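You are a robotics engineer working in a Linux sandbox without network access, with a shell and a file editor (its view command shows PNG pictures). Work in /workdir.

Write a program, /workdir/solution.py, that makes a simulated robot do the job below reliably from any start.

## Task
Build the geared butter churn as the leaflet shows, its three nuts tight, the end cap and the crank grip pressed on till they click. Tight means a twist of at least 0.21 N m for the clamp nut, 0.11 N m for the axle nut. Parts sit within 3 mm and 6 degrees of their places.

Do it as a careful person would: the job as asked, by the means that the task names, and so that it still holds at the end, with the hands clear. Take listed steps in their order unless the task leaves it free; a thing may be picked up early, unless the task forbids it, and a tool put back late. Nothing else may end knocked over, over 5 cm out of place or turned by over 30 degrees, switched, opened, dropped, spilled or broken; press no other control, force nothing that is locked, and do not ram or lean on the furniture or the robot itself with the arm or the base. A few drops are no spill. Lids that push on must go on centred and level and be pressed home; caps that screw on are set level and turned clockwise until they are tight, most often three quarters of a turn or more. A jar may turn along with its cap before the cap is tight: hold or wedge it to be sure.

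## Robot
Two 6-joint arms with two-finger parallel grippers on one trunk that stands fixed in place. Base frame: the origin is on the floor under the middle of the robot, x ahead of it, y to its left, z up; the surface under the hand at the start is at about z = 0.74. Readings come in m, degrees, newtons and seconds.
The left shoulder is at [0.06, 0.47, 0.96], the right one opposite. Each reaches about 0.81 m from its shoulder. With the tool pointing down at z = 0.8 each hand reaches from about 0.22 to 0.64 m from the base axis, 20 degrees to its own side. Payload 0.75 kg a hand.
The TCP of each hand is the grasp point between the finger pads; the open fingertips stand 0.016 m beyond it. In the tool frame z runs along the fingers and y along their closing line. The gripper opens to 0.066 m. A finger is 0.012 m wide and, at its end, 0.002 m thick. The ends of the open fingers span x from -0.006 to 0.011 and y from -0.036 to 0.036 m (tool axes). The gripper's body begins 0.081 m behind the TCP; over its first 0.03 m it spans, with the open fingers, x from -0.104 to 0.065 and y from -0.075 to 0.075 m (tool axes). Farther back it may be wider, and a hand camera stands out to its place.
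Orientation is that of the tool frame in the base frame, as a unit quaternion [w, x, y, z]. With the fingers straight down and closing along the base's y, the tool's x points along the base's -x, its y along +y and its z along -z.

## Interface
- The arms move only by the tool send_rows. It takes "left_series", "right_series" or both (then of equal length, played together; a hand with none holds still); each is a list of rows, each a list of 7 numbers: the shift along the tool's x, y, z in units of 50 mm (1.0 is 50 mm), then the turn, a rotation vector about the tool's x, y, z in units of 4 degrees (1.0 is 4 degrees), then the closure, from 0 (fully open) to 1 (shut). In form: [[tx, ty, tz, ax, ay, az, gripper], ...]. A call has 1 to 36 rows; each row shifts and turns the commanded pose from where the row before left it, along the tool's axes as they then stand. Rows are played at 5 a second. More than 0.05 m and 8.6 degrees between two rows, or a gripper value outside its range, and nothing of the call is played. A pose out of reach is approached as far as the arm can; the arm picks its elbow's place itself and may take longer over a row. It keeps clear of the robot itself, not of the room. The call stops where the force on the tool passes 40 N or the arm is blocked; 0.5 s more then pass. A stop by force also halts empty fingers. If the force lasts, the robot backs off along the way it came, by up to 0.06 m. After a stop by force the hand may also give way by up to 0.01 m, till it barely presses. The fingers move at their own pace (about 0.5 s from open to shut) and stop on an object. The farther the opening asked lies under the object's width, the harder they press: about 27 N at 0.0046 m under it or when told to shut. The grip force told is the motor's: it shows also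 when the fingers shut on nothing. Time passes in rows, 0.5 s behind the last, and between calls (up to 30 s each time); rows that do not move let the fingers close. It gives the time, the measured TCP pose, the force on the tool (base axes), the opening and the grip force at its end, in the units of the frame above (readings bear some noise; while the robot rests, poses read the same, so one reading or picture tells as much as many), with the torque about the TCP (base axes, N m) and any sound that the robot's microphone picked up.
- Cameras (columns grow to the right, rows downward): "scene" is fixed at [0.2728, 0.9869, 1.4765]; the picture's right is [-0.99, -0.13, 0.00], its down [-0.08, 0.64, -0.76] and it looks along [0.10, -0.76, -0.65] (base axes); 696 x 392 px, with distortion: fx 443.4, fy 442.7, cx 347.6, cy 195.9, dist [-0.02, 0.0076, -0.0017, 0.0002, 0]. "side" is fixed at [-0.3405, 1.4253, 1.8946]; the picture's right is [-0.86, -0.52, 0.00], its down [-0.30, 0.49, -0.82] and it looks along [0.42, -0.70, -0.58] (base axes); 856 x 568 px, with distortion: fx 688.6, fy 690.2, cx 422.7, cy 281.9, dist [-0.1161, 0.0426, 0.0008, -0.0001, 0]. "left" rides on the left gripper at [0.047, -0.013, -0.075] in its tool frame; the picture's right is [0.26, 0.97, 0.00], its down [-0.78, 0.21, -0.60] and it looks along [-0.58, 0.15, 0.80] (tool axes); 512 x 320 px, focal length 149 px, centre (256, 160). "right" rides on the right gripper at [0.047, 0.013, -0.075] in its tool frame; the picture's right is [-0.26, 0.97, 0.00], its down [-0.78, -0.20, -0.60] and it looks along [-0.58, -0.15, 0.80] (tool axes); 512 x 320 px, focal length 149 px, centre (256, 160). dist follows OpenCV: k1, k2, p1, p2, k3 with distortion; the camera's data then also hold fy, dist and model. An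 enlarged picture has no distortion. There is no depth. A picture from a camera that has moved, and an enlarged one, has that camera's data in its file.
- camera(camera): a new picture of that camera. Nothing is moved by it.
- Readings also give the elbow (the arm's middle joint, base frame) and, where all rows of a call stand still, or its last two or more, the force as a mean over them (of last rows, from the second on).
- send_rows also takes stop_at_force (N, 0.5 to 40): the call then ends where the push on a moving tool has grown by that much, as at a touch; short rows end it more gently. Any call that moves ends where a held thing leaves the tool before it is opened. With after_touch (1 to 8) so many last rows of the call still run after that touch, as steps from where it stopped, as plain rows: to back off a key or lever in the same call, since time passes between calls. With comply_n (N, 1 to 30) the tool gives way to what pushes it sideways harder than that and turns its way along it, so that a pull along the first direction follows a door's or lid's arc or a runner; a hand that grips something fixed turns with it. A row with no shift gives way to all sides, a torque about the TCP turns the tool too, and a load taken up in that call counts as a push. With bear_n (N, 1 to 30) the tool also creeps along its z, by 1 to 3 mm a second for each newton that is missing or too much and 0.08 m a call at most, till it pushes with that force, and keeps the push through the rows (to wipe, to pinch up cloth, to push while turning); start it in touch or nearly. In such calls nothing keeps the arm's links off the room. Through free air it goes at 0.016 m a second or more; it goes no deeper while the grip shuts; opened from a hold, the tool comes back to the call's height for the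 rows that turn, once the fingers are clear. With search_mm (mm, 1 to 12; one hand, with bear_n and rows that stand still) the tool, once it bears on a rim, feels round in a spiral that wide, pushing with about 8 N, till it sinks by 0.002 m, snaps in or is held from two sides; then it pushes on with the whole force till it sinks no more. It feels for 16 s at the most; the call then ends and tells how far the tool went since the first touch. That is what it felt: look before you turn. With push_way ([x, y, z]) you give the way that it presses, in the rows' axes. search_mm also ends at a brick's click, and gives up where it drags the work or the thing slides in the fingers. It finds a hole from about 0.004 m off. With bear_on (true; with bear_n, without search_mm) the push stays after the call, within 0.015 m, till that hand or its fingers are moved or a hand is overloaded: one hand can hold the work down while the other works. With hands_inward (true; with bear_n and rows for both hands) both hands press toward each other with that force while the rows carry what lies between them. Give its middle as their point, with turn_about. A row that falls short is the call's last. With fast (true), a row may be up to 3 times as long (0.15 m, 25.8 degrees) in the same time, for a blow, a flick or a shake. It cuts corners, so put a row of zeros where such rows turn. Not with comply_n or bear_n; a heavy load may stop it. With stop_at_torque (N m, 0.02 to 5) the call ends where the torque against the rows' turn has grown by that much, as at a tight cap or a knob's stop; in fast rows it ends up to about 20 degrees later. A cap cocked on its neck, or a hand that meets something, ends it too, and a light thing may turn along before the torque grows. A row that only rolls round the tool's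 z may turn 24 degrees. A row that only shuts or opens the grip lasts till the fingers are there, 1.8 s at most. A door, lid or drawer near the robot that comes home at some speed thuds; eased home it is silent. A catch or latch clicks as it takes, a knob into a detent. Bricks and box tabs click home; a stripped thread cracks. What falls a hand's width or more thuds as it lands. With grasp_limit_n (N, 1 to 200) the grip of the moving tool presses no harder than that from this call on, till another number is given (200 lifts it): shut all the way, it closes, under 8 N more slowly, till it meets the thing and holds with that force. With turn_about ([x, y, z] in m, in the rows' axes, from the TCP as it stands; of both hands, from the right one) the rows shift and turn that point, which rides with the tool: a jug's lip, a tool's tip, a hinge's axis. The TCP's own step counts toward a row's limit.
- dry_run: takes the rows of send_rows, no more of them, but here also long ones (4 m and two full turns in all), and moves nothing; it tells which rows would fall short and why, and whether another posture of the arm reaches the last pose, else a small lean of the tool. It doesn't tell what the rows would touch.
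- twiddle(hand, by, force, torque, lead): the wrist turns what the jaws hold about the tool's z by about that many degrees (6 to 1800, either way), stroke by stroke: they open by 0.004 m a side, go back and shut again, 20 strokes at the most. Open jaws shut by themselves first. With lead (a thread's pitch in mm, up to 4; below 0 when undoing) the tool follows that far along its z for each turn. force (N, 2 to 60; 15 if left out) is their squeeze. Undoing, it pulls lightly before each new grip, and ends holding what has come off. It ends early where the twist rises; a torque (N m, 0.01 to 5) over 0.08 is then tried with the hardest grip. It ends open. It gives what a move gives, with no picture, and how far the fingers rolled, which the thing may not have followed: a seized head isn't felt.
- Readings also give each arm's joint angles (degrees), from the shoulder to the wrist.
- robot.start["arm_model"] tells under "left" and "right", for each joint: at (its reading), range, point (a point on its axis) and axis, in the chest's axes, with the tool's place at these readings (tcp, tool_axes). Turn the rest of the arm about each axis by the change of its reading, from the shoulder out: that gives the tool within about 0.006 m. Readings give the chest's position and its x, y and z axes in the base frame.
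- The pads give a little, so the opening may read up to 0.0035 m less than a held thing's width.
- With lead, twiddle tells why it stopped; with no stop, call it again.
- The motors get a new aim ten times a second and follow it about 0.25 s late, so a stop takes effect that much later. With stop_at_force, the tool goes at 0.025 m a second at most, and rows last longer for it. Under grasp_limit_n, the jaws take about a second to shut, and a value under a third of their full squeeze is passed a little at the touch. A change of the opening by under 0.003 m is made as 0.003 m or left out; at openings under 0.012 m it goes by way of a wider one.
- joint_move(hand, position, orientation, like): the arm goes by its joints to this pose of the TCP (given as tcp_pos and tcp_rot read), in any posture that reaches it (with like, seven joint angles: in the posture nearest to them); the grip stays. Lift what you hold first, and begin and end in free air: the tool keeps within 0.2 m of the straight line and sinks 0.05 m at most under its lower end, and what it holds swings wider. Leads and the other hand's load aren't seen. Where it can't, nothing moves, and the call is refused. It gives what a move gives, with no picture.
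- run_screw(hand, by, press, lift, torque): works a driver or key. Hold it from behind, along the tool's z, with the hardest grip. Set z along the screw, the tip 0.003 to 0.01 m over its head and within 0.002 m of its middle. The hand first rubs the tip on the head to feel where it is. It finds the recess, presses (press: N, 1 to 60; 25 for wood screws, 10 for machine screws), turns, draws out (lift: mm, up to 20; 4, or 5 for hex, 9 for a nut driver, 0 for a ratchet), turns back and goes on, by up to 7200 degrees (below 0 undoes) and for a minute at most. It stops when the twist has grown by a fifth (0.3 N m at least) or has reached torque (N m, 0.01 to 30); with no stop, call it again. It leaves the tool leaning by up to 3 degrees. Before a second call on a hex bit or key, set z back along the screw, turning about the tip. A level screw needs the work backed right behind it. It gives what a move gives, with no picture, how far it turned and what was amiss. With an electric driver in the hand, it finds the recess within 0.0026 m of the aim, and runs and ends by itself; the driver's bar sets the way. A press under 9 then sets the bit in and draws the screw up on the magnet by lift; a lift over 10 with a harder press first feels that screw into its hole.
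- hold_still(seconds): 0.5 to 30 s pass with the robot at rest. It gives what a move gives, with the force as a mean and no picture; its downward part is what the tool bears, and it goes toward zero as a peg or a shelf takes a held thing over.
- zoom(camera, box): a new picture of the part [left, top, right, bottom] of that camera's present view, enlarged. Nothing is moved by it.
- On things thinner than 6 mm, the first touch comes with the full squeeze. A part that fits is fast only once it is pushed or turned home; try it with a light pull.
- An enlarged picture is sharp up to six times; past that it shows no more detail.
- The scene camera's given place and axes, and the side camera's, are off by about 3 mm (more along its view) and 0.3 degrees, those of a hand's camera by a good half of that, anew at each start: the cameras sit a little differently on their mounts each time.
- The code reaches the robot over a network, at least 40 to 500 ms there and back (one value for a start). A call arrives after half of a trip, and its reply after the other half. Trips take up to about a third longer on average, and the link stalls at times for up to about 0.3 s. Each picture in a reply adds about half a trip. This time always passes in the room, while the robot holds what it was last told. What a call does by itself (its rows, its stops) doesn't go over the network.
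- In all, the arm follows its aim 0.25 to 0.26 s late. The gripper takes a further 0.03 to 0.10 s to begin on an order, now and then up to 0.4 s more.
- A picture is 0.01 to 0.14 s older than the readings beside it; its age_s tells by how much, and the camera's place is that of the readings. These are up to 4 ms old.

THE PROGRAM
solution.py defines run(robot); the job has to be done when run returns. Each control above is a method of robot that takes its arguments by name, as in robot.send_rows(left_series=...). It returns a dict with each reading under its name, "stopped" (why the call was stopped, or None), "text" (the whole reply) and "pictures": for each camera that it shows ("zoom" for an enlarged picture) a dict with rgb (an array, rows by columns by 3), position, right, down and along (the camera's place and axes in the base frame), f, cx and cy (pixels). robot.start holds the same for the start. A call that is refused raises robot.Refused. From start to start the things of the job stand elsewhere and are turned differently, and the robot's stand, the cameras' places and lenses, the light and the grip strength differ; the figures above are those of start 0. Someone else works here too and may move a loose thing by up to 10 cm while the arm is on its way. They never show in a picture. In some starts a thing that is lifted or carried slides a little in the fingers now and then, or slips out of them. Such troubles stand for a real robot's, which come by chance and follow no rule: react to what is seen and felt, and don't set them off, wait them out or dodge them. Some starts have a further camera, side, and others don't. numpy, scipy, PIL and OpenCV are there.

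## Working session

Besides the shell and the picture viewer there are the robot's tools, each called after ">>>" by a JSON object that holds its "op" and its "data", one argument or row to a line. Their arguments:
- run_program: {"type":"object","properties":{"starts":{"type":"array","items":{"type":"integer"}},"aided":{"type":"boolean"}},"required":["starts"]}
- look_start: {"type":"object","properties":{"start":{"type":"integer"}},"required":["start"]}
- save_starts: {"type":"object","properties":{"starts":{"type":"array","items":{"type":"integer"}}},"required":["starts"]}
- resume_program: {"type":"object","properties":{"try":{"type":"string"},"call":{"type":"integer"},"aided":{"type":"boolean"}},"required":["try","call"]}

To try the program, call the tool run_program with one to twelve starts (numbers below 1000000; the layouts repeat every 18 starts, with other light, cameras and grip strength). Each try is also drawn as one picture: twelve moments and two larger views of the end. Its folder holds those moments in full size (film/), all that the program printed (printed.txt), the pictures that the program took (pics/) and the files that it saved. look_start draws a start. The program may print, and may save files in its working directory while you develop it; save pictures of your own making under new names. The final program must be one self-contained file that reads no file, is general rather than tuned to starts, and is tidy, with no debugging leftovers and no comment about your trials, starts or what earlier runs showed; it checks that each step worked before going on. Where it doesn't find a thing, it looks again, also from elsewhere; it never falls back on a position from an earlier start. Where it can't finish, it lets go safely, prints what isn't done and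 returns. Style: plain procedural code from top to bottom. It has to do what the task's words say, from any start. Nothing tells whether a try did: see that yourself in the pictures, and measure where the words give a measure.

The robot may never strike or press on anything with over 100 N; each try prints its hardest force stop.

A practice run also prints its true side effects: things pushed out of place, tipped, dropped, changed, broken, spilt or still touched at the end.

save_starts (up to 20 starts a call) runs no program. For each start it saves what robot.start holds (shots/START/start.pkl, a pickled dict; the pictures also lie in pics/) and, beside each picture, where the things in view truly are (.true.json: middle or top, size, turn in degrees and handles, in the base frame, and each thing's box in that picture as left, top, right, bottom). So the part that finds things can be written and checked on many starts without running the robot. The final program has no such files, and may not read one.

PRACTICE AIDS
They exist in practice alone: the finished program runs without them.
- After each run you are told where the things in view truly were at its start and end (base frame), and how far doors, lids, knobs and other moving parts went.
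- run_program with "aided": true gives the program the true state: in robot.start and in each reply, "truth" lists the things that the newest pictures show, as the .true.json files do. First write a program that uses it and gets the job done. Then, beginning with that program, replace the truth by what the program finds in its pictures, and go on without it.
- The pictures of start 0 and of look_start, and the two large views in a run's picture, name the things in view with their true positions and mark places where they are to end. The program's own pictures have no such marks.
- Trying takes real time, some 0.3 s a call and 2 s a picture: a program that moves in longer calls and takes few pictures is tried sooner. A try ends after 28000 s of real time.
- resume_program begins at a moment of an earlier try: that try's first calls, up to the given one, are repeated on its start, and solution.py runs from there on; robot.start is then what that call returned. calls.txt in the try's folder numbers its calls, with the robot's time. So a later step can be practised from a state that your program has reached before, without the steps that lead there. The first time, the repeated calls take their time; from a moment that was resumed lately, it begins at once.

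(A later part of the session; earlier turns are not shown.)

>>> {"op": "run_program", "data": {
  "starts": [8],
  "aided": true
}}

```text
start 8: the program ran to its end; ended at 6 s after 15 calls; force stops 0; side effects: none; picture: runs/002_start8/film.png
truly, at the start (base frame, m): churn stand middle [0.43, 0.05, 0.814], turned -90.0 degrees; churn jar middle [0.596, 0.086, 0.795], turned 86.0 degrees; churn paddle middle [0.397, 0.39, 0.816], turned -7.0 degrees; seal ring middle [0.382, 0.256, 0.746], turned -65.0 degrees; gear plate middle [0.491, -0.242, 0.771], turned -85.0 degrees; shaft bush middle [0.221, 0.048, 0.748], turned -40.0 degrees; small gear middle [0.303, 0.075, 0.749], turned 32.0 degrees; large gear middle [0.289, -0.139, 0.754], turned -10.0 degrees; clamp nut middle [0.555, 0.197, 0.748], turned -23.0 degrees; clamp nut middle [0.523, -0.119, 0.748], turned -108.0 degrees; axle nut middle [0.362, -0.34, 0.748], turned -46.0 degrees; end cap middle [0.624, 0.328, 0.747], turned -70.0 degrees; crank grip middle [0.408, -0.111, 0.751], turned -41.0 degrees
truly, at the end (base frame, m): churn stand middle [0.43, 0.05, 0.814], turned -90.0 degrees; churn jar middle [0.596, 0.086, 0.795], turned 86.0 degrees; churn paddle middle [0.397, 0.39, 0.816], turned -7.0 degrees; seal ring middle [0.382, 0.256, 0.746], turned -65.0 degrees; gear plate middle [0.491, -0.242, 0.771], turned -85.0 degrees; shaft bush middle [0.221, 0.048, 0.748], turned -40.0 degrees; small gear middle [0.303, 0.075, 0.749], turned 32.0 degrees; large gear middle [0.289, -0.139, 0.754], turned -10.0 degrees; clamp nut middle [0.555, 0.197, 0.748], turned -23.0 degrees; clamp nut middle [0.523, -0.119, 0.748], turned -108.0 degrees; axle nut middle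 [0.362, -0.34, 0.748], turned -46.0 degrees; end cap middle [0.624, 0.328, 0.747], turned -70.0 degrees; crank grip middle [0.408, -0.111, 0.751], turned -41.0 degrees
truth', 'pictures'])
jar {'position': array([ 0.0973, -0.8059,  1.3988]), 'right': array([ 0.8927, -0.4507,  0.    ]), 'down': array([-0.2572, -0.5093, -0.8213]), 'along': array([ 0.3702,  0.7331, -0.5705]), 'f': 2417.5, 'cx': 263.5, 'cy': 369.4, 'age_s': 0.109, 'rgb': (390, 696, 3)} 4.86 times; it has an f, cx and cy of its own dict_keys(['stopped', 'text', '4.86 times; it has an f, cx and cy of its own', 'truth', 'pictures'])
plate {'position': array([ 0.0973, -0.8059,  1.3988]), 'right': array([ 0.8927, -0.4507,  0.    ]), 'down': array([-0.2572, -0.5093, -0.8213]), 'along': array([ 0.3702,  0.7331, -0.5705]), 'f': 2140.4, 'cx': 143.4, 'cy': -147.2, 'age_s': 0.098, 'rgb': (390, 696, 3)} 4.30 times; it has an f, cx and cy of its own dict_keys(['stopped', 'text', '4.30 times; it has an f, cx and cy of its own', 'truth', 'pictures'])
lgear {'position': array([ 0.0973, -0.8059,  1.3988]), 'right': array([ 0.8927, -0.4507,  0.    ]), 'down': array([-0.2572, -0.5093, -0.8213]), 'along': array([ 0.3702,  0.7331, -0.5705]), 'f': 3500.4, 'cx': 860.0, 'cy': -346.7, 'age_s': 0.087, 'rgb': (390, 696, 3)} 7.04 times; it has an f, cx and cy of its own dict_keys(['stopped', 'text', '7.04 times; it has an f, cx and cy of its own', 'truth', 'pictures'])
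sgear {'position': array([ 0.0973, -0.8059,  1.3988]), 'right': array([ 0.8927, -0.4507,  0.    ]), 'down': array([-0.2572, -0.5093, -0.8213]), 'along': array([ 0.3702,  0.7331, -0.5705]), 'f': 3849.8, 'cx': 1220.9, 'cy': 45.8, 'age_s': 0.077, 'rgb': (390, 696, 3)} 7.74 times; it has an f, cx and cy of its own dict_keys(['stopped', 'text', '7.74 times; it has an f, cx and cy of its own', 'truth', 'pictures'])
grip {'position': array([ 0.0973, -0.8059,  1.3988]), 'right': array([ 0.8927, -0.4507,  0.    ]), 'down': array([-0.2572, -0.5093, -0.8213]), 'along': array([ 0.3702,  0.7331, -0.5705]), 'f': 3842.0, 'cx': 329.5, 'cy': -127.2, 'age_s': 0.066, 'rgb': (390, 696, 3)} 7.72 times; it has an f, cx and cy of its own dict_keys(['stopped', 'text', '7.72 times; it has an f, cx and cy of its own', 'truth', 'pictures'])
paddle {'position': array([ 0.0973, -0.8059,  1.3988]), 'right': array([ 0.8927, -0.4507,  0.    ]), 'down': array([-0.2572, -0.5093, -0.8213]), 'along': array([ 0.3702,  0.7331, -0.5705]), 'f': 2033.0, 'cx': 737.1, 'cy': 433.9, 'age_s': 0.055, 'rgb': (390, 696, 3)} 4.09 times; it has an f, cx and cy of its own dict_keys(['stopped', 'text', '4.09 times; it has an f, cx and cy of its own', 'truth', 'pictures'])
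```

```bash
cd /workdir; ls -R runs | head -80; cat runs/002_start8/calls.txt; cd runs/002_start8; python3 -c "
from PIL import Image
W=Image.new('RGB',(1392,1170))
for i in range(6):
    W.paste(Image.open('leaf%d.png'%i),((i%2)*696,(i//2)*390))
W.save('/tmp/a.png')
W=Image.new('RGB',(1392,1560))
for i,n in enumerate('stand jar plate lgear sgear grip paddle leaf6'.split()):
    W.paste(Image.open(n+'.png'),((i%2)*696,(i//2)*390))
W.save('/tmp/b.png')
"
```

```text
runs:
002_start8

runs/002_start8:
calls.txt
film
film.png
grip.png
jar.png
leaf.png
leaf0.png
leaf1.png
leaf2.png
leaf3.png
leaf4.png
leaf5.png
leaf6.png
lgear.png
paddle.png
pics
plate.png
printed.txt
sgear.png
solution.py
stand.png

runs/002_start8/film:
00_0s.png
01_0s.png
02_0s.png
03_5s.png
04_5s.png
05_5s.png
06_5s.png
07_5s.png
08_5s.png
09_6s.png
10_6s.png
11_6s.png

runs/002_start8/pics:
000_left.json
000_left.png
000_right.json
000_right.png
000_scene.json
000_scene.png
000_side.json
000_side.png
001_zoom.json
001_zoom.png
002_zoom.json
002_zoom.png
003_zoom.json
003_zoom.png
004_zoom.json
004_zoom.png
005_zoom.json
005_zoom.png
006_zoom.json
006_zoom.png
007_zoom.json
007_zoom.png
008_zoom.json
008_zoom.png
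009_zoom.json
009_zoom.png
010_zoom.json
010_zoom.png
011_zoom.json
011_zoom.png
012_zoom.json
012_zoom.png
013_zoom.json
013_zoom.png
014_zoom.json
014_zoom.png
016_zoom.json
016_zoom.png
1 0.1 s zoom
2 0.5 s zoom
3 0.9 s zoom
4 1.3 s zoom
5 1.6 s zoom
6 2.0 s zoom
7 2.4 s zoom
8 2.8 s zoom
9 3.1 s zoom
10 3.5 s zoom
11 3.9 s zoom
12 4.3 s zoom
13 4.7 s zoom
14 5.1 s zoom
15 5.5 s zoom
```

View /tmp/a.png

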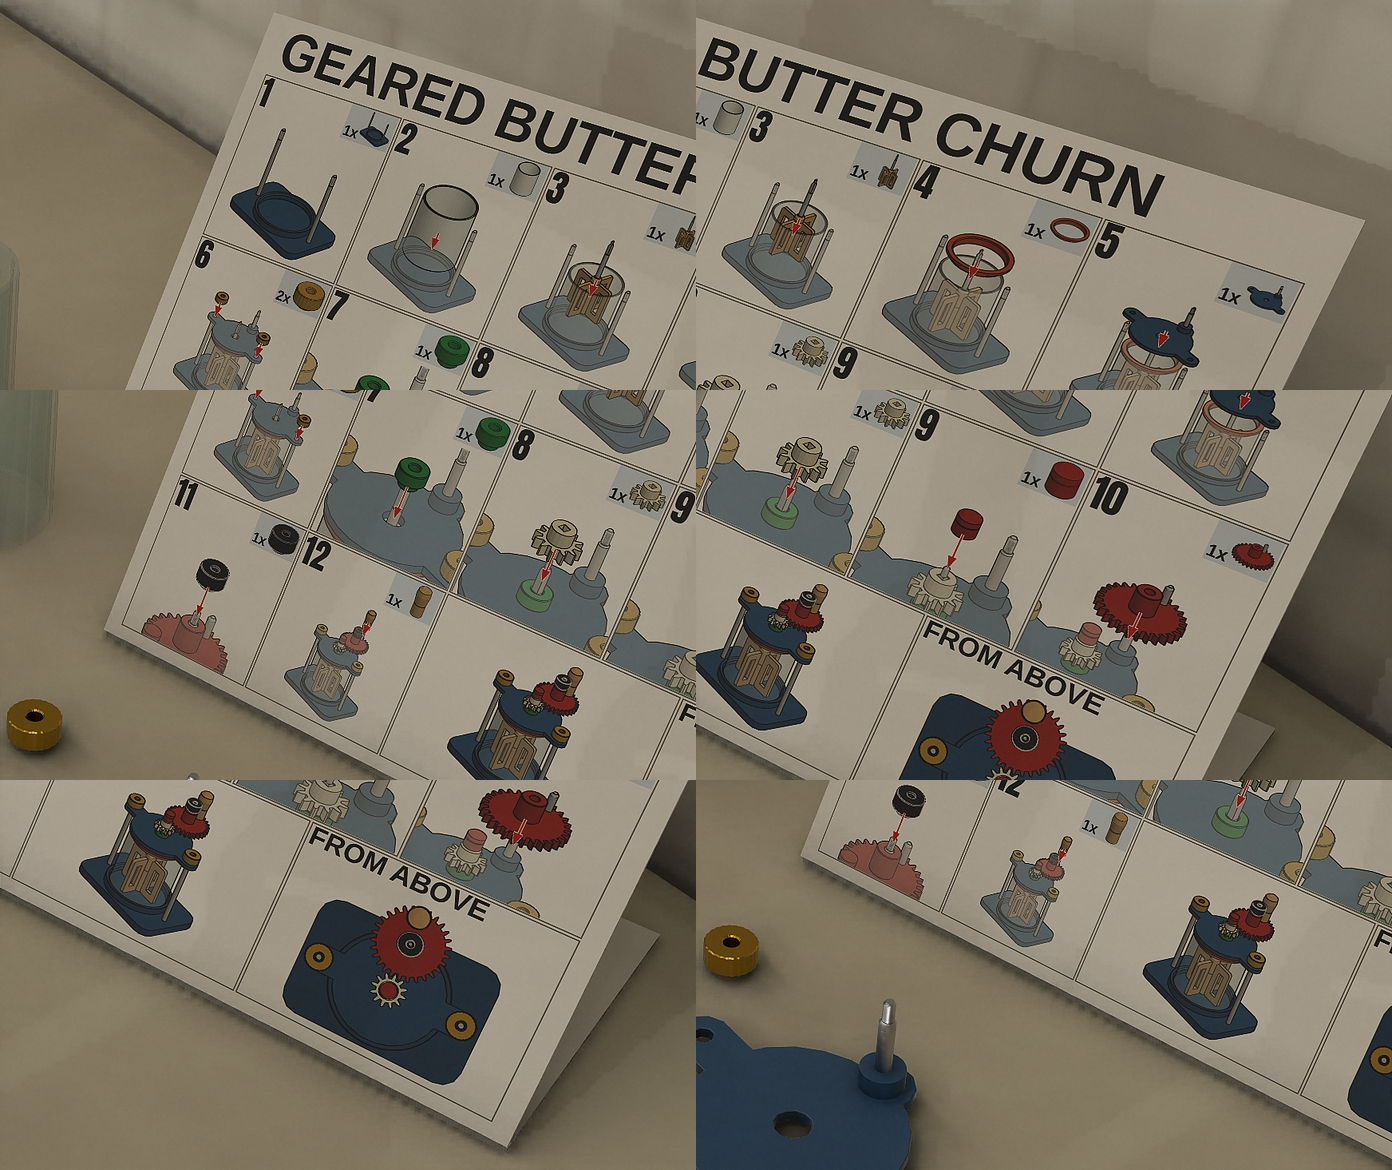

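View /tmp/b.png

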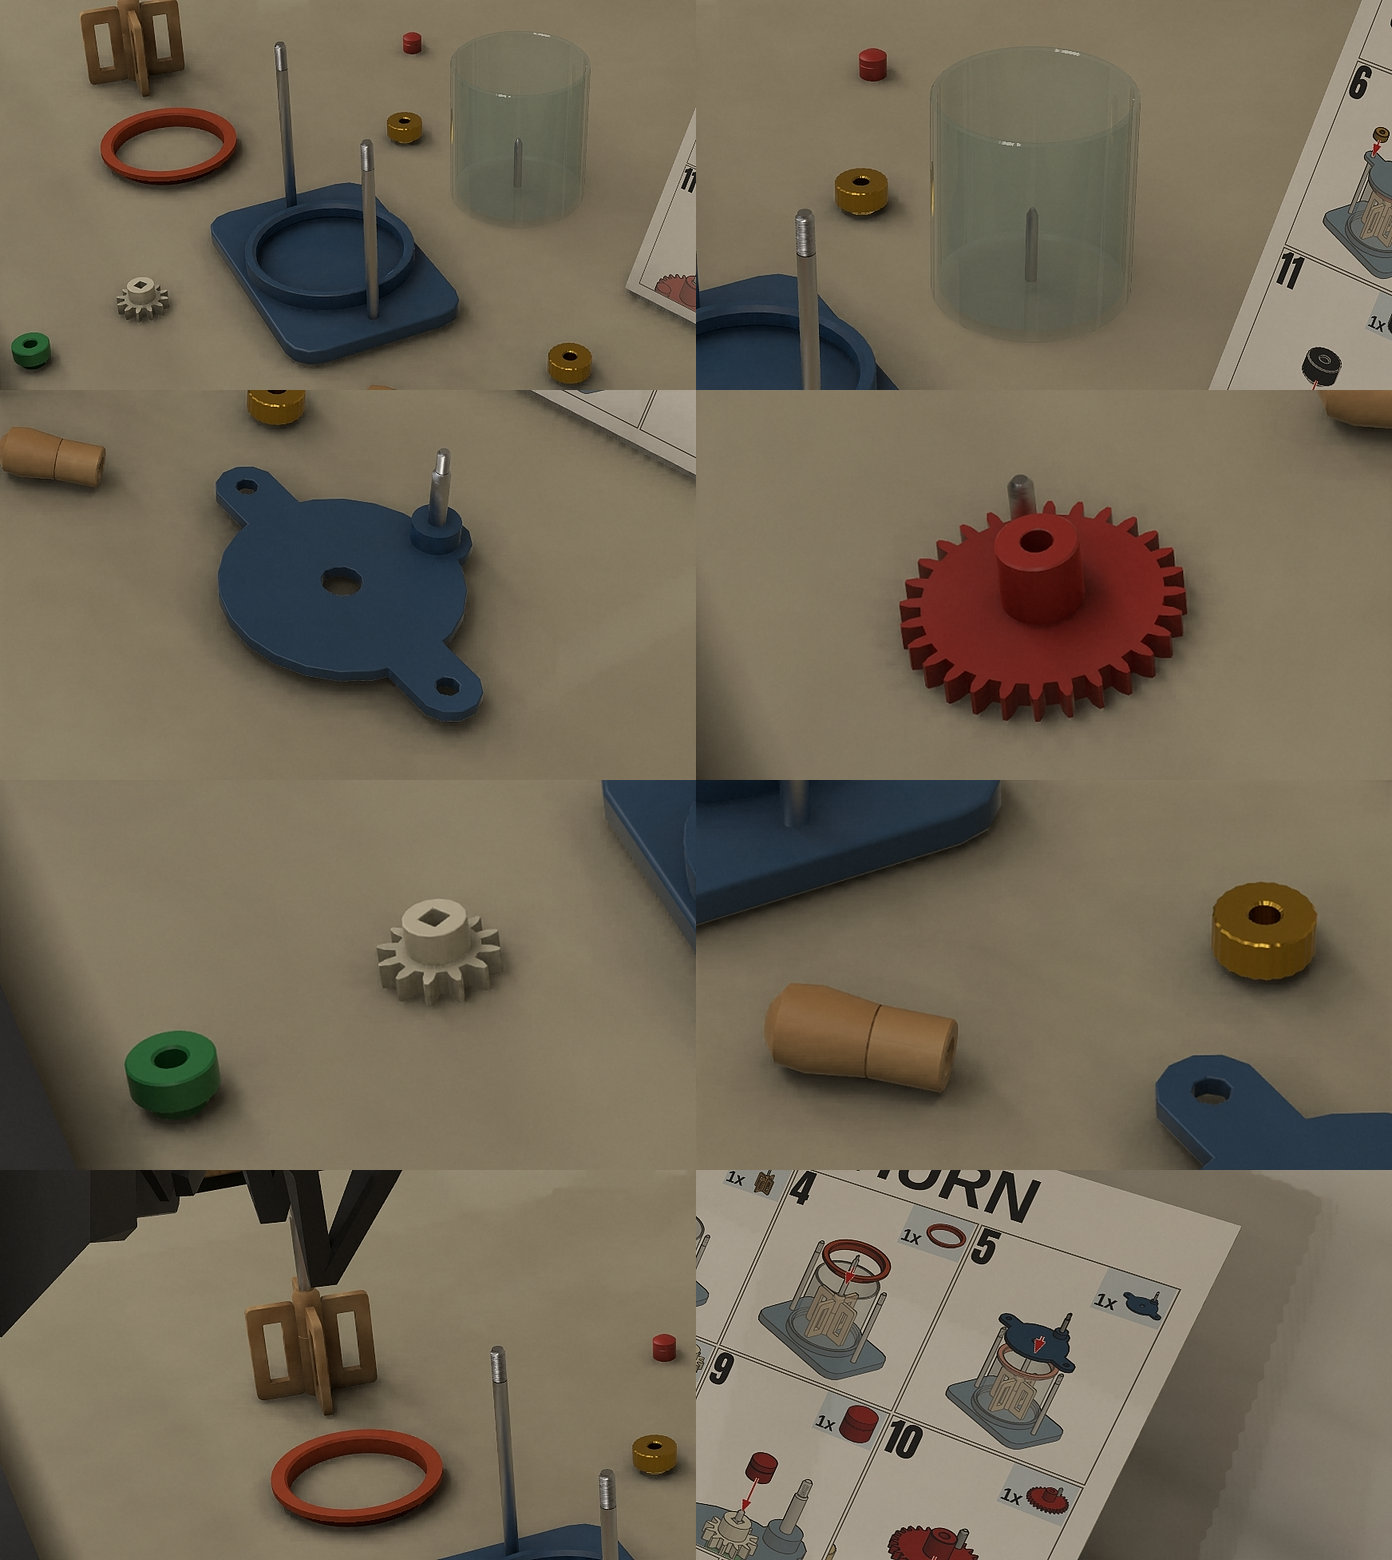

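```bash
mkdir -p /workdir/dev; cd /workdir; cat > solution.py <<'E'
import numpy as np, os, time, sys
from PIL import Image
def run(robot):
    print(os.getcwd(), os.path.exists('/workdir/dev'), sys.version, os.cpu_count())
    print([a for a in dir(robot) if not a.startswith('_')])
    t=time.time()
    r=robot.send_rows(left_series=[[0,0,0.5,0,0,0,0]]*2)
    print(time.time()-t, r['text'], r.keys(), list(r['pictures']))
    t=time.time()
    r=robot.hold_still(seconds=1)
    print(time.time()-t, r['text'], r.keys(), list(r['pictures']))
    t=time.time()
    r=robot.camera(camera='left')
    print(time.time()-t, r['text'], r.keys(), list(r['pictures']))
    t=time.time()
    r=robot.zoom(camera='left',box=[200,100,300,180])
    print(time.time()-t, r['text'], r.keys(), list(r['pictures']), r['pictures']['zoom']['rgb'].shape)
    r=robot.dry_run(left_series=[[-8,0,0,0,0,0,0]])
    print(r['text'], r.keys())
    for ax in range(3):
        for sg in (1,-1):
            for k in range(5):
                row=[0]*7; row[ax]=sg*0.02
                r=robot.send_rows(left_series=[row,[0]*7,[0]*7])
                print(ax,sg,r['clock'],r['left_tcp_pos'],r['left_tcp_rot'],r['left_ft_force'],r['left_joint angles'])
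E
```

```text
(no output)
```

>>> {"op": "run_program", "data": {
  "starts": [0]
}}

```text
start 0: the program ran to its end; ended at 39 s after 35 calls; force stops 0; side effects: none; picture: runs/003_start0/film.png
truly, at the start (base frame, m): churn stand middle [0.454, 0.229, 0.814], turned -85.0 degrees; churn jar middle [0.627, 0.451, 0.795], turned 114.0 degrees; churn paddle middle [0.422, 0.591, 0.816], turned 21.0 degrees; seal ring middle [0.636, 0.203, 0.746], turned -142.0 degrees; gear plate middle [0.538, 0.028, 0.771], turned -90.0 degrees; shaft bush middle [0.575, 0.347, 0.748], turned 125.0 degrees; small gear middle [0.295, 0.221, 0.749], turned -172.0 degrees; large gear middle [0.361, -0.253, 0.754], turned -15.0 degrees; clamp nut middle [0.311, 0.314, 0.748], turned -61.0 degrees; clamp nut middle [0.397, 0.002, 0.748], turned 97.0 degrees; axle nut middle [0.284, 0.071, 0.748], turned 123.0 degrees; end cap middle [0.387, 0.427, 0.747], turned -54.0 degrees; crank grip middle [0.432, -0.119, 0.751], turned -132.0 degrees; leaflet middle [0.732, -0.122, 0.873], turned -86.0 degrees
truly, at the end (base frame, m): churn stand middle [0.454, 0.229, 0.814], turned -85.0 degrees; churn jar middle [0.627, 0.451, 0.795], turned 114.0 degrees; churn paddle middle [0.422, 0.591, 0.816], turned 21.0 degrees; seal ring middle [0.636, 0.203, 0.746], turned -142.0 degrees; gear plate middle [0.538, 0.028, 0.771], turned -90.0 degrees; shaft bush middle [0.575, 0.347, 0.748], turned 125.0 degrees; small gear middle [0.295, 0.221, 0.749], turned -172.0 degrees; large gear middle [0.361, -0.253, 0.754], turned -15.0 degrees; clamp nut middle [0.311, 0.314, 0.748], turned -61.0 degrees; clamp nut middle [0.397, 0.002, 0.748], turned 97.0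 degrees; axle nut middle [0.284, 0.071, 0.748], turned 123.0 degrees; end cap middle [0.387, 0.427, 0.747], turned -54.0 degrees; crank grip middle [0.432, -0.119, 0.751], turned -132.0 degrees; leaflet middle [0.732, -0.122, 0.873], turned -86.0 degrees

0 -1 14.8 [0.4198, 0.3022, 0.9724] [-0.011, 0.0, 1.0, 0.004] [-5.4, 3.3, -1.7] [25.0, 10.0, 0.0, 94.1, 0.0, 77.2, 24.9]
1 1 15.9 [0.42, 0.3021, 0.9725] [-0.01, 0.0, 1.0, 0.004] [-6.5, 1.7, -0.7] [25.0, 10.0, 0.0, 94.1, 0.0, 77.2, 24.9]
1 1 17.1 [0.4201, 0.3021, 0.9725] [-0.01, 0.0, 1.0, 0.004] [-3.4, 1.8, 0.0] [25.0, 10.0, 0.0, 94.1, 0.0, 77.2, 24.9]
1 1 18.3 [0.4202, 0.3027, 0.9726] [-0.011, 0.001, 1.0, 0.004] [-3.2, 1.5, -0.7] [24.9, 10.0, 0.0, 94.0, 0.0, 77.3, 24.7]
1 1 19.5 [0.4206, 0.303, 0.9724] [-0.01, 0.001, 1.0, 0.004] [-0.7, -1.0, 1.0] [24.9, 10.0, 0.0, 94.0, 0.0, 77.2, 24.7]
1 1 20.8 [0.4211, 0.3037, 0.9725] [-0.01, 0.001, 1.0, 0.004] [0.7, -1.6, 1.5] [24.7, 10.0, 0.0, 94.0, 0.0, 77.2, 24.5]
1 -1 21.9 [0.4211, 0.3038, 0.9724] [-0.01, 0.001, 1.0, 0.004] [0.4, 0.0, -0.2] [24.7, 10.0, 0.0, 94.0, 0.0, 77.2, 24.5]
1 -1 23.1 [0.4211, 0.3038, 0.9724] [-0.01, 0.001, 1.0, 0.004] [-2.1, 0.9, 0.6] [24.7, 10.0, 0.0, 94.0, 0.0, 77.2, 24.5]
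1 -1 24.3 [0.4212, 0.3038, 0.9724] [-0.01, 0.001, 1.0, 0.004] [-2.2, 0.9, -0.3] [24.7, 10.0, 0.0, 94.0, 0.0, 77.2, 24.5]
1 -1 25.5 [0.4212, 0.3037, 0.9724] [-0.01, 0.001, 1.0, 0.004] [-1.2, 1.5, -1.0] [24.7, 10.1, 0.0, 94.0, 0.0, 77.2, 24.6]
1 -1 26.7 [0.4212, 0.3036, 0.9724] [-0.01, 0.001, 1.0, 0.004] [-1.5, 1.1, 0.3] [24.7, 10.1, 0.0, 94.0, 0.0, 77.2, 24.6]
2 1 27.9 [0.4214, 0.3034, 0.9724] [-0.009, 0.0, 1.0, 0.004] [-2.5, 1.1, -0.3] [24.8, 10.1, 0.0, 94.0, 0.0, 77.1, 24.7]
2 1 29.1 [0.4222, 0.3031, 0.9722] [-0.008, 0.0, 1.0, 0.003] [-0.7, 0.8, 1.0] [24.8, 10.1, 0.0, 94.0, 0.0, 76.9, 24.7]
2 1 30.3 [0.4221, 0.3031, 0.9721] [-0.008, 0.0, 1.0, 0.003] [-1.0, 1.3, 1.4] [24.8, 10.1, 0.0, 94.0, 0.0, 76.9, 24.7]
2 1 31.5 [0.4228, 0.3026, 0.9719] [-0.006, 0.0, 1.0, 0.003] [0.1, -0.1, 1.4] [24.8, 10.1, 0.0, 94.0, 0.0, 76.6, 24.7]
2 1 32.6 [0.4233, 0.3023, 0.9715] [-0.004, 0.0, 1.0, 0.003] [0.5, 0.9, 1.6] [24.8, 10.1, 0.0, 94.1, 0.0, 76.5, 24.7]
2 -1 33.9 [0.4227, 0.3025, 0.9711] [-0.005, 0.0, 1.0, 0.003] [1.5, 0.2, 2.9] [24.8, 10.2, 0.0, 94.1, 0.0, 76.5, 24.8]
2 -1 35.0 [0.4226, 0.3025, 0.9711] [-0.007, 0.0, 1.0, 0.003] [-1.4, 2.0, 0.2] [24.8, 10.2, 0.0, 94.1, 0.0, 76.6, 24.8]
2 -1 36.2 [0.4217, 0.3028, 0.9709] [-0.008, 0.0, 1.0, 0.004] [-1.6, 0.7, 0.4] [24.8, 10.2, 0.0, 94.1, 0.0, 76.8, 24.8]
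2 -1 37.4 [0.421, 0.3032, 0.9711] [-0.009, 0.0, 1.0, 0.004] [-4.2, 1.9, -0.6] [24.8, 10.2, 0.0, 94.1, 0.0, 77.0, 24.8]
2 -1 38.6 [0.4208, 0.3031, 0.9718] [-0.011, 0.0, 1.0, 0.005] [-5.4, 2.3, -1.7] [24.8, 10.2, 0.0, 94.0, 0.0, 77.3, 24.8]
```

```bash
cd /workdir; d=$(ls -d runs/* | tail -1); cat $d/printed.txt | cut -c1-400; ls $d/pics | wc -l
```

```text
/workdir/runs/003_start0 True 3.13.15 (main, Aug  5 2026, 12:25:43) [GCC 15.3.0] 2
['Refused', 'start']
0.6860077381134033 clock: 1.0
left_tcp_pos: [0.4233, 0.301, 0.9774]
left_tcp_rot: [-0.005, 0.001, 1.0, 0.002]
left_ft_force: [1.0, 0.2, 1.9]
left_torque: [-0.07, 0.1, -0.05]
left_gripper_width: 0.0659
left_gripper_force: 0.0
left_joint angles: [24.9, 10.0, 0.0, 93.1, 0.1, 77.5, 24.8]
left_elbow: [0.16, 0.423, 1.245]
right_tcp_pos: [0.3438, -0.0759, 1.0097]
right_tcp_rot: [-0.007, -0.004, 1.0, -0.01]
right_ft_force: [-2.7, -3.7, -2.0]
right_torque: [0.09, -0.04, 0.02]
right_gripper_width: 0.0659
right_gripper_force: 0.1
right_joint angles: [54.2, 27.3, 0.0, 60.8, 0.1, 93.4, 53.7]
right_elbow: [0.171, -0.315, 1.1991]
left joints allow a turn about the tool's z of: [200.0, -150.0]
chest position: [0.0002, 0.0, 0.96]
chest axes: [[1.0, 0.0, 0.0], [0.0, 1.0, 0.0], [0.0, 0.0, 1.0]] dict_keys(['stopped', 'text', 'clock', 'left_tcp_pos', 'left_tcp_rot', 'left_ft_force', 'left_torque', 'left_gripper_width', 'left_gripper_force', 'left_joint angles', 'left_elbow', 'right_tcp_pos', 'right_tcp_rot', 'right_ft_force', 'right_torque', 'right_gripper_width', 'right_gripper_force', 'right_joint angles', 'right_elbow', "le
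0.9064865112304688 clock: 2.6
left_tcp_pos: [0.4231, 0.3012, 0.9763]
left_tcp_rot: [-0.005, 0.001, 1.0, 0.002]
left_ft_force: [0.5, 0.1, 2.6]
left_mean force: [0.6, -0.21, 2.54]
left_torque: [0.01, 0.08, -0.03]
left_gripper_width: 0.0659
left_gripper_force: 0.1
left_joint angles: [24.9, 10.0, 0.0, 93.3, 0.1, 77.3, 24.8]
left_elbow: [0.16, 0.423, 1.245]
right_tcp_pos: [0.3438, -0.0759, 1.0098]
right_tcp_rot: [-0.007, -0.004, 1.0, -0.01]
right_ft_force: [-1.8, -3.2, -0.7]
right_mean force: [-2.15, -3.44, -1.53]
right_torque: [0.01, 0.0, 0.0]
right_gripper_width: 0.0659
right_gripper_force: 0.1
right_joint angles: [54.2, 27.3, 0.0, 60.7, 0.1, 93.4, 53.7]
right_elbow: [0.171, -0.315, 1.1991]
chest position: [0.0002, 0.0, 0.96]
chest axes: [[1.0, 0.0, 0.0], [0.0, 1.0, 0.0], [0.0, 0.0, 1.0]] dict_keys(['stopped', 'text', 'clock', 'left_tcp_pos', 'left_tcp_rot', 'left_ft_force', 'left_mean force', 'left_torque', 'left_gripper_width', 'left_gripper_force', 'left_joint angles', 'left_elbow', 'right_tcp_pos', 'right_tcp_rot', 'right_ft_force', 'right_mean force', 'right_torque', 'right_gripper_width', 'right_gripper_force', '
0.4473426342010498 taken dict_keys(['stopped', 'text', 'taken', 'pictures']) ['left']
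0.34920334815979004 4.00 times; it has an f, cx and cy of its own dict_keys(['stopped', 'text', '4.00 times; it has an f, cx and cy of its own', 'pictures']) ['zoom'] (320, 512, 3)
left hand would fall short: row 1 (row 1: the arm is stretched; short by 0.224 m and 0.0 degrees; no clear posture reaches the last pose from here) dict_keys(['stopped', 'text', 'left hand would fall short', 'pictures'])
0 1 4.1 [0.4221, 0.3017, 0.9748] [-0.007, 0.001, 1.0, 0.003] [1.5, -0.9, 2.5] [24.9, 10.0, 0.0, 93.6, 0.0, 77.3, 24.8]
0 1 5.3 [0.4218, 0.3018, 0.9745] [-0.008, 0.001, 1.0, 0.003] [3.2, -0.2, 2.7] [24.9, 10.0, 0.0, 93.7, 0.0, 77.3, 24.8]
0 1 6.4 [0.4208, 0.3023, 0.9727] [-0.01, 0.001, 1.0, 0.004] [3.9, -2.4, 1.1] [24.9, 10.0, 0.0, 94.0, 0.0, 77.2, 24.8]
0 1 7.6 [0.4195, 0.3027, 0.9716] [-0.011, 0.001, 1.0, 0.005] [4.7, -1.6, 1.1] [24.9, 10.0, 0.0, 94.2, 0.0, 77.2, 24.8]
0 1 8.8 [0.4193, 0.3027, 0.9715] [-0.011, 0.0, 1.0, 0.005] [4.7, -1.2, 0.7] [25.0, 10.0, 0.0, 94.3, 0.0, 77.2, 24.9]
0 -1 10.0 [0.4195, 0.3025, 0.9714] [-0.01, 0.0, 1.0, 0.005] [3.2, -1.7, 0.7] [25.0, 10.0, 0.0, 94.3, 0.0, 77.1, 24.9]
0 -1 11.2 [0.4194, 0.3025, 0.9714] [-0.01, 0.0, 1.0, 0.005] [0.7, 0.1, -1.0] [25.0, 10.0, 0.0, 94.3, 0.0, 77.1, 24.9]
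0 -1 12.4 [0.4192, 0.3026, 0.9715] [-0.011, 0.0, 1.0, 0.005] [-3.1, 0.6, -1.7] [25.0, 10.0, 0.0, 94.3, 0.0, 77.2, 24.9]
0 -1 13.6 [0.4193, 0.3025, 0.9716] [-0.011, 0.0, 1.0, 0.005] [-4.2, 2.0, -1.7] [25.0, 10.0, 0.0, 94.3, 0.0, 77.2, 24.9]
0 -1 14.8 [0.4198, 0.3022, 0.9724] [-0.011, 0.0, 1.0, 0.004] [-5.4, 3.3, -1.7] [25.0, 10.0, 0.0, 94.1, 0.0, 77.2, 24.9]
1 1 15.9 [0.42, 0.3021, 0.9725] [-0.01, 0.0, 1.0, 0.004] [-6.5, 1.7, -0.7] [25.0, 10.0, 0.0, 94.1, 0.0, 77.2, 24.9]
1 1 17.1 [0.4201, 0.3021, 0.9725] [-0.01, 0.0, 1.0, 0.004] [-3.4, 1.8, 0.0] [25.0, 10.0, 0.0, 94.1, 0.0, 77.2, 24.9]
1 1 18.3 [0.4202, 0.3027, 0.9726] [-0.011, 0.001, 1.0, 0.004] [-3.2, 1.5, -0.7] [24.9, 10.0, 0.0, 94.0, 0.0, 77.3, 24.7]
1 1 19.5 [0.4206, 0.303, 0.9724] [-0.01, 0.001, 1.0, 0.004] [-0.7, -1.0, 1.0] [24.9, 10.0, 0.0, 94.0, 0.0, 77.2, 24.7]
1 1 20.8 [0.4211, 0.3037, 0.9725] [-0.01, 0.001, 1.0, 0.004] [0.7, -1.6, 1.5] [24.7, 10.0, 0.0, 94.0, 0.0, 77.2, 24.5]
1 -1 21.9 [0.4211, 0.3038, 0.9724] [-0.01, 0.001, 1.0, 0.004] [0.4, 0.0, -0.2] [24.7, 10.0, 0.0, 94.0, 0.0, 77.2, 24.5]
1 -1 23.1 [0.4211, 0.3038, 0.9724] [-0.01, 0.001, 1.0, 0.004] [-2.1, 0.9, 0.6] [24.7, 10.0, 0.0, 94.0, 0.0, 77.2, 24.5]
1 -1 24.3 [0.4212, 0.3038, 0.9724] [-0.01, 0.001, 1.0, 0.004] [-2.2, 0.9, -0.3] [24.7, 10.0, 0.0, 94.0, 0.0, 77.2, 24.5]
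1 -1 25.5 [0.4212, 0.3037, 0.9724] [-0.01, 0.001, 1.0, 0.004] [-1.2, 1.5, -1.0] [24.7, 10.1, 0.0, 94.0, 0.0, 77.2, 24.6]
1 -1 26.7 [0.4212, 0.3036, 0.9724] [-0.01, 0.001, 1.0, 0.004] [-1.5, 1.1, 0.3] [24.7, 10.1, 0.0, 94.0, 0.0, 77.2, 24.6]
2 1 27.9 [0.4214, 0.3034, 0.9724] [-0.009, 0.0, 1.0, 0.004] [-2.5, 1.1, -0.3] [24.8, 10.1, 0.0, 94.0, 0.0, 77.1, 24.7]
2 1 29.1 [0.4222, 0.3031, 0.9722] [-0.008, 0.0, 1.0, 0.003] [-0.7, 0.8, 1.0] [24.8, 10.1, 0.0, 94.0, 0.0, 76.9, 24.7]
2 1 30.3 [0.4221, 0.3031, 0.9721] [-0.008, 0.0, 1.0, 0.003] [-1.0, 1.3, 1.4] [24.8, 10.1, 0.0, 94.0, 0.0, 76.9, 24.7]
2 1 31.5 [0.4228, 0.3026, 0.9719] [-0.006, 0.0, 1.0, 0.003] [0.1, -0.1, 1.4] [24.8, 10.1, 0.0, 94.0, 0.0, 76.6, 24.7]
2 1 32.6 [0.4233, 0.3023, 0.9715] [-0.004, 0.0, 1.0, 0.003] [0.5, 0.9, 1.6] [24.8, 10.1, 0.0, 94.1, 0.0, 76.5, 24.7]
2 -1 33.9 [0.4227, 0.3025, 0.9711] [-0.005, 0.0, 1.0, 0.003] [1.5, 0.2, 2.9] [24.8, 10.2, 0.0, 94.1, 0.0, 76.5, 24.8]
2 -1 35.0 [0.4226, 0.3025, 0.9711] [-0.007, 0.0, 1.0, 0.003] [-1.4, 2.0, 0.2] [24.8, 10.2, 0.0, 94.1, 0.0, 76.6, 24.8]
2 -1 36.2 [0.4217, 0.3028, 0.9709] [-0.008, 0.0, 1.0, 0.004] [-1.6, 0.7, 0.4] [24.8, 10.2, 0.0, 94.1, 0.0, 76.8, 24.8]
2 -1 37.4 [0.421, 0.3032, 0.9711] [-0.009, 0.0, 1.0, 0.004] [-4.2, 1.9, -0.6] [24.8, 10.2, 0.0, 94.1, 0.0, 77.0, 24.8]
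2 -1 38.6 [0.4208, 0.3031, 0.9718] [-0.011, 0.0, 1.0, 0.005] [-5.4, 2.3, -1.7] [24.8, 10.2, 0.0, 94.0, 0.0, 77.3, 24.8]
12
```

```bash
cd /workdir; cat > dev/lib0.py <<'E'
import numpy as np, cv2, pickle, json
from scipy.spatial.transform import Rotation as Rot
from PIL import Image
def T_of(R,p):
    T=np.eye(4); T[:3,:3]=R; T[:3,3]=p; return T
def rv(v): return Rot.from_rotvec(np.asarray(v,float)).as_matrix()
def lg(R): return Rot.from_matrix(R).as_rotvec()
def inv(T): return T_of(T[:3,:3].T,-T[:3,:3].T@T[:3,3])
def pose(r,h):
    q=r[h+'_tcp_rot']; return T_of(Rot.from_quat([q[1],q[2],q[3],q[0]]).as_matrix(),r[h+'_tcp_pos'])
def quat(R):
    q=Rot.from_matrix(R).as_quat(); return [float(q[3]),float(q[0]),float(q[1]),float(q[2])]
DOWN=np.diag([-1.,1,-1])
def Rz(a): return rv([0,0,np.radians(a)])
def Ry(a): return rv([0,np.radians(a),0])
def Rx(a): return rv([np.radians(a),0,0])
def camT(p):
    R=np.array([p['right'],p['down'],p['along']],float).T
    U,_,V=np.linalg.svd(R); return T_of(U@V,p['position'])
def proj(p,P,T=None):
    T=camT(p) if T is None else T
    c=(np.atleast_2d(P)-T[:3,3])@T[:3,:3]
    x=c[:,0]/c[:,2]; y=c[:,1]/c[:,2]
    if 'dist' in p:
        k1,k2,p1,p2,k3=p['dist']; r=x*x+y*y; g=1+k1*r+k2*r*r+k3*r**3
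        x,y=x*g+2*p1*x*y+p2*(r+2*x*x), y*g+p1*(r+2*y*y)+2*p2*x*y
    return np.c_[p['f']*x+p['cx'],p.get('fy',p['f'])*y+p['cy']]
SH={'left':np.array([0.06,0.47,0.96]),'right':np.array([0.06,-0.47,0.96])}
SG={'left':np.array([-1,1,1,-1,1,-1.]),'right':np.ones(6)}
L1=np.hypot(0.3,0.05955); A1=np.arctan2(0.05955,0.3); L2=0.3; L3=0.1999
TOOL=np.diag([1.,1,1])
def fk(h,q):
    q=np.asarray(q)*SG[h]
    R=Rz(q[0])@Ry(q[1]); p=SH[h]+R@[0.05955,0,0.3]
    R=R@Ry(q[2]); p=p+R@[0,0,L2]
    R=R@Rz(q[3])@Ry(q[4])@Rz(q[5]); p=p+R@[0,0,L3]
    return T_of(R,p)
def ik(h,T):
    w=T[:3,3]-L3*T[:3,2]-SH[h]
    q0=np.arctan2(w[1],w[0]); r=np.hypot(w[0],w[1]); d=np.linalg.norm(w)
    c=(d*d-L1*L1-L2*L2)/(2*L1*L2)
    if c>1: return None
    e=np.arccos(c); a=np.arctan2(r,w[2])-np.arctan2(L2*np.sin(e),L1+L2*c)
    q1=a-A1; q2=e+A1
    M=(rv([0,0,q0])@rv([0,q1+q2,0])).T@T[:3,:3]
    q4=np.arccos(np.clip(M[2,2],-1,1)); q3=np.arctan2(M[1,2],M[0,2]); q5=np.arctan2(M[2,1],-M[2,0])
    return np.degrees([q0,q1,q2,q3,q4,q5])*SG[h]
def joints(r,h):
    q=r[h+'_joint angles']; return np.array(q[:2]+q[3:],float)
def row(A,B,g):
    D=inv(A)@B
    return [float(v) for v in D[:3,3]/0.05]+[float(v) for v in np.degrees(lg(D[:3,:3]))/4]+[float(g)]
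def path(A,B,step=0.025,turn=7.0):
    w=lg(A[:3,:3].T@B[:3,:3]); n=max(1,int(np.ceil(max(np.linalg.norm(B[:3,3]-A[:3,3])/step,np.degrees(np.linalg.norm(w))/turn))))
    return [T_of(A[:3,:3]@rv(w*k/n),A[:3,3]+(B[:3,3]-A[:3,3])*k/n) for k in range(1,n+1)]
class Bot:
    def __init__(s,robot):
        s.robot=robot; s.r=robot.start; s.cmd={h:pose(s.r,h) for h in SH}; s.g={h:0.0 for h in SH}; s.shots={}
        s.size={c:p['rgb'].shape for c,p in s.r.get('pictures',{}).items()}
    def play(s,h,Ts,**kw):
        for i in range(0,len(Ts),36):
            rows=[]
            for T in Ts[i:i+36]:
                rows.append(row(s.cmd[h],T,s.g[h])); s.cmd[h]=T
            s.r=s.robot.send_rows(**{h+'_series':rows},**kw)
            if s.r['stopped']:
                print('stopped',s.r['stopped']); s.cmd[h]=pose(s.r,h); break
        return s.r
    def move(s,h,T,hold=2,step=0.025,**kw):
        return s.play(h,path(s.cmd[h],T,step)+[T]*hold,**kw)
    def jm(s,h,T):
        s.r=s.robot.joint_move(hand=h,position=[float(v) for v in T[:3,3]],orientation=quat(T[:3,:3])); s.cmd[h]=T; return s.r
    def grip(s,h,g,**kw):
        s.g[h]=g; return s.play(h,[s.cmd[h]]*3,**kw)
    def keep(s,name,p,r):
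        p=dict(p); p['read']={k:v for k,v in s.r.items() if k not in('pictures','text')}; p['truth']=r.get('truth'); p['cmd']=dict(s.cmd)
        pickle.dump(p,open(name+'.pkl','wb')); Image.fromarray(p['rgb']).save(name+'.png'); return p
    def cam(s,c,name):
        r=s.robot.camera(camera=c); return s.keep(name,r['pictures'][c],r)
    def zoom(s,c,uv,k,name,size=None):
        H,W=size or {'scene':(392,696),'side':(568,856)}.get(c,(320,512))
        w,h=W/k/2,H/k/2
        u=min(max(uv[0],w),W-w); v=min(max(uv[1],h),H-h)
        r=s.robot.zoom(camera=c,box=[float(u-w),float(v-h),float(u+w),float(v+h)]); return s.keep(name,r['pictures']['zoom'],r)
def sheet(files,out,cols=2,scale=1.0):
    ims=[Image.open(f).convert('RGB') if isinstance(f,str) else Image.fromarray(f) for f in files]
    ims=[i.resize((int(i.width*scale),int(i.height*scale)),Image.LANCZOS) for i in ims] if scale!=1 else ims
    w=max(i.width for i in ims); h=max(i.height for i in ims)
    W=Image.new('RGB',(w*cols,h*((len(ims)+cols-1)//cols)))
    for k,i in enumerate(ims): W.paste(i,((k%cols)*w,(k//cols)*h))
    W.save(out)
E
python3 - <<'E'
import sys; sys.path.insert(0,'/workdir/dev')
from lib0 import *
for s in range(0,18,3):
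    d=pickle.load(open(f'shots/{s}/start.pkl','rb'))
    for h in SH:
        q=d['arm_model'][h]['at']; q=np.array(q[:2]+q[3:])
        T=fk(h,q); M=pose(d,h); D=inv(M)@T
        print(h,np.round(D[:3,3]*1e3,2),np.round(np.degrees(lg(D[:3,:3])),2),np.round(ik(h,M)-q,2), np.round((inv(M)@camT(d['pictures'][h]))[:3,3]*1e3,2),np.round(np.degrees(lg((inv(M)@camT(d['pictures'][h]))[:3,:3])),2))
E
```

```text
left [ 0.07 -0.06  0.27] [-0.09  0.04 -0.01] [-0.04 -0.04  0.    0.06 -0.03 -0.06] [ 47.52 -12.64 -74.53] [-31.32 -23.95  72.41]
right [ 0.31 -0.07  0.11] [ 0.01  0.06 -0.03] [-0.01  0.02 -0.06 -0.04 -0.01  0.01] [ 47.15  12.32 -75.18] [-25.76 -33.39 100.81]
left [0.23 0.07 0.09] [-0.04 -0.   -0.01] [-0.03  0.03 -0.05  0.03 -0.   -0.04] [ 47.05 -11.89 -74.6 ] [-31.26 -23.94  72.42]
right [-0.01 -0.21  0.29] [-0.03  0.02 -0.1 ] [ 0.03  0.11 -0.25 -0.04  0.16  0.12] [ 47.2   11.87 -75.09] [-25.75 -33.3  100.83]
left [ 0.22 -0.03  0.06] [ 0.08 -0.01  0.  ] [-0.01  0.08 -0.12 -0.04  0.11 -0.01] [ 47.09 -13.19 -74.42] [-31.12 -24.04  72.32]
right [0.13 0.03 0.15] [0.01 0.02 0.01] [-0.01  0.   -0.03 -0.01  0.01 -0.02] [ 47.4   12.68 -75.25] [-25.68 -33.41 100.82]
left [0.07 0.   0.29] [-0.05  0.02  0.05] [-0.02 -0.02 -0.02  0.03  0.    0.02] [ 47.2  -13.04 -74.7 ] [-31.26 -23.88  72.44]
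right [ 0.09 -0.06  0.15] [-0.08  0.04 -0.04] [ 0.03  0.05 -0.11 -0.08  0.1   0.06] [ 46.98  12.37 -75.31] [-25.76 -33.22 100.8 ]
left [ 0.23 -0.11  0.26] [-0.09 -0.03  0.07] [-0.07  0.02 -0.07  0.09  0.05 -0.01] [ 47.1  -13.1  -74.38] [-31.39 -24.01  72.46]
right [ 0.26 -0.12  0.15] [ 0.02 -0.   -0.01] [-0.02  0.04 -0.09  0.01  0.03 -0.01] [ 47.5   12.48 -75.15] [-25.82 -33.43 100.82]
left [0.17 0.17 0.04] [-0.04  0.01  0.  ] [-0.01  0.03 -0.05  0.03 -0.01 -0.01] [ 47.45 -12.79 -74.62] [-31.22 -23.95  72.4 ]
right [ 0.04 -0.01  0.18] [-0.05  0.02 -0.05] [ 0.02  0.04 -0.09 -0.04  0.09  0.06] [ 46.85  12.38 -75.3 ] [-25.77 -33.33 100.82]
```

```bash
cd /workdir; cat > solution.py <<'E'
import sys; sys.path.insert(0,'/workdir/dev')
from lib0 import *
def run(robot):
    b=Bot(robot)
    for h,sg in (('left',1),('right',-1)):
        b.move(h,T_of(DOWN,[0.25,sg*0.35,1.15]),step=0.04)
    print(list(b.r['pictures']))
    for c in ('scene','side'):
        p=b.cam(c,c)
        for i,t in enumerate(p['truth']):
            if t['name']=='leaflet': continue
            n=t['name'].replace(' ','_')
            big=max(t['size'])
            d=np.linalg.norm(p['position']-np.array(t['centre']))
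            k=min(6,0.8*p['rgb'].shape[0]/(big*1.2*p['f']/d))
            b.zoom(c,proj(p,t['centre'])[0],k,f'{c}_{n}_{i}')
E
```

```text
(no output)
```

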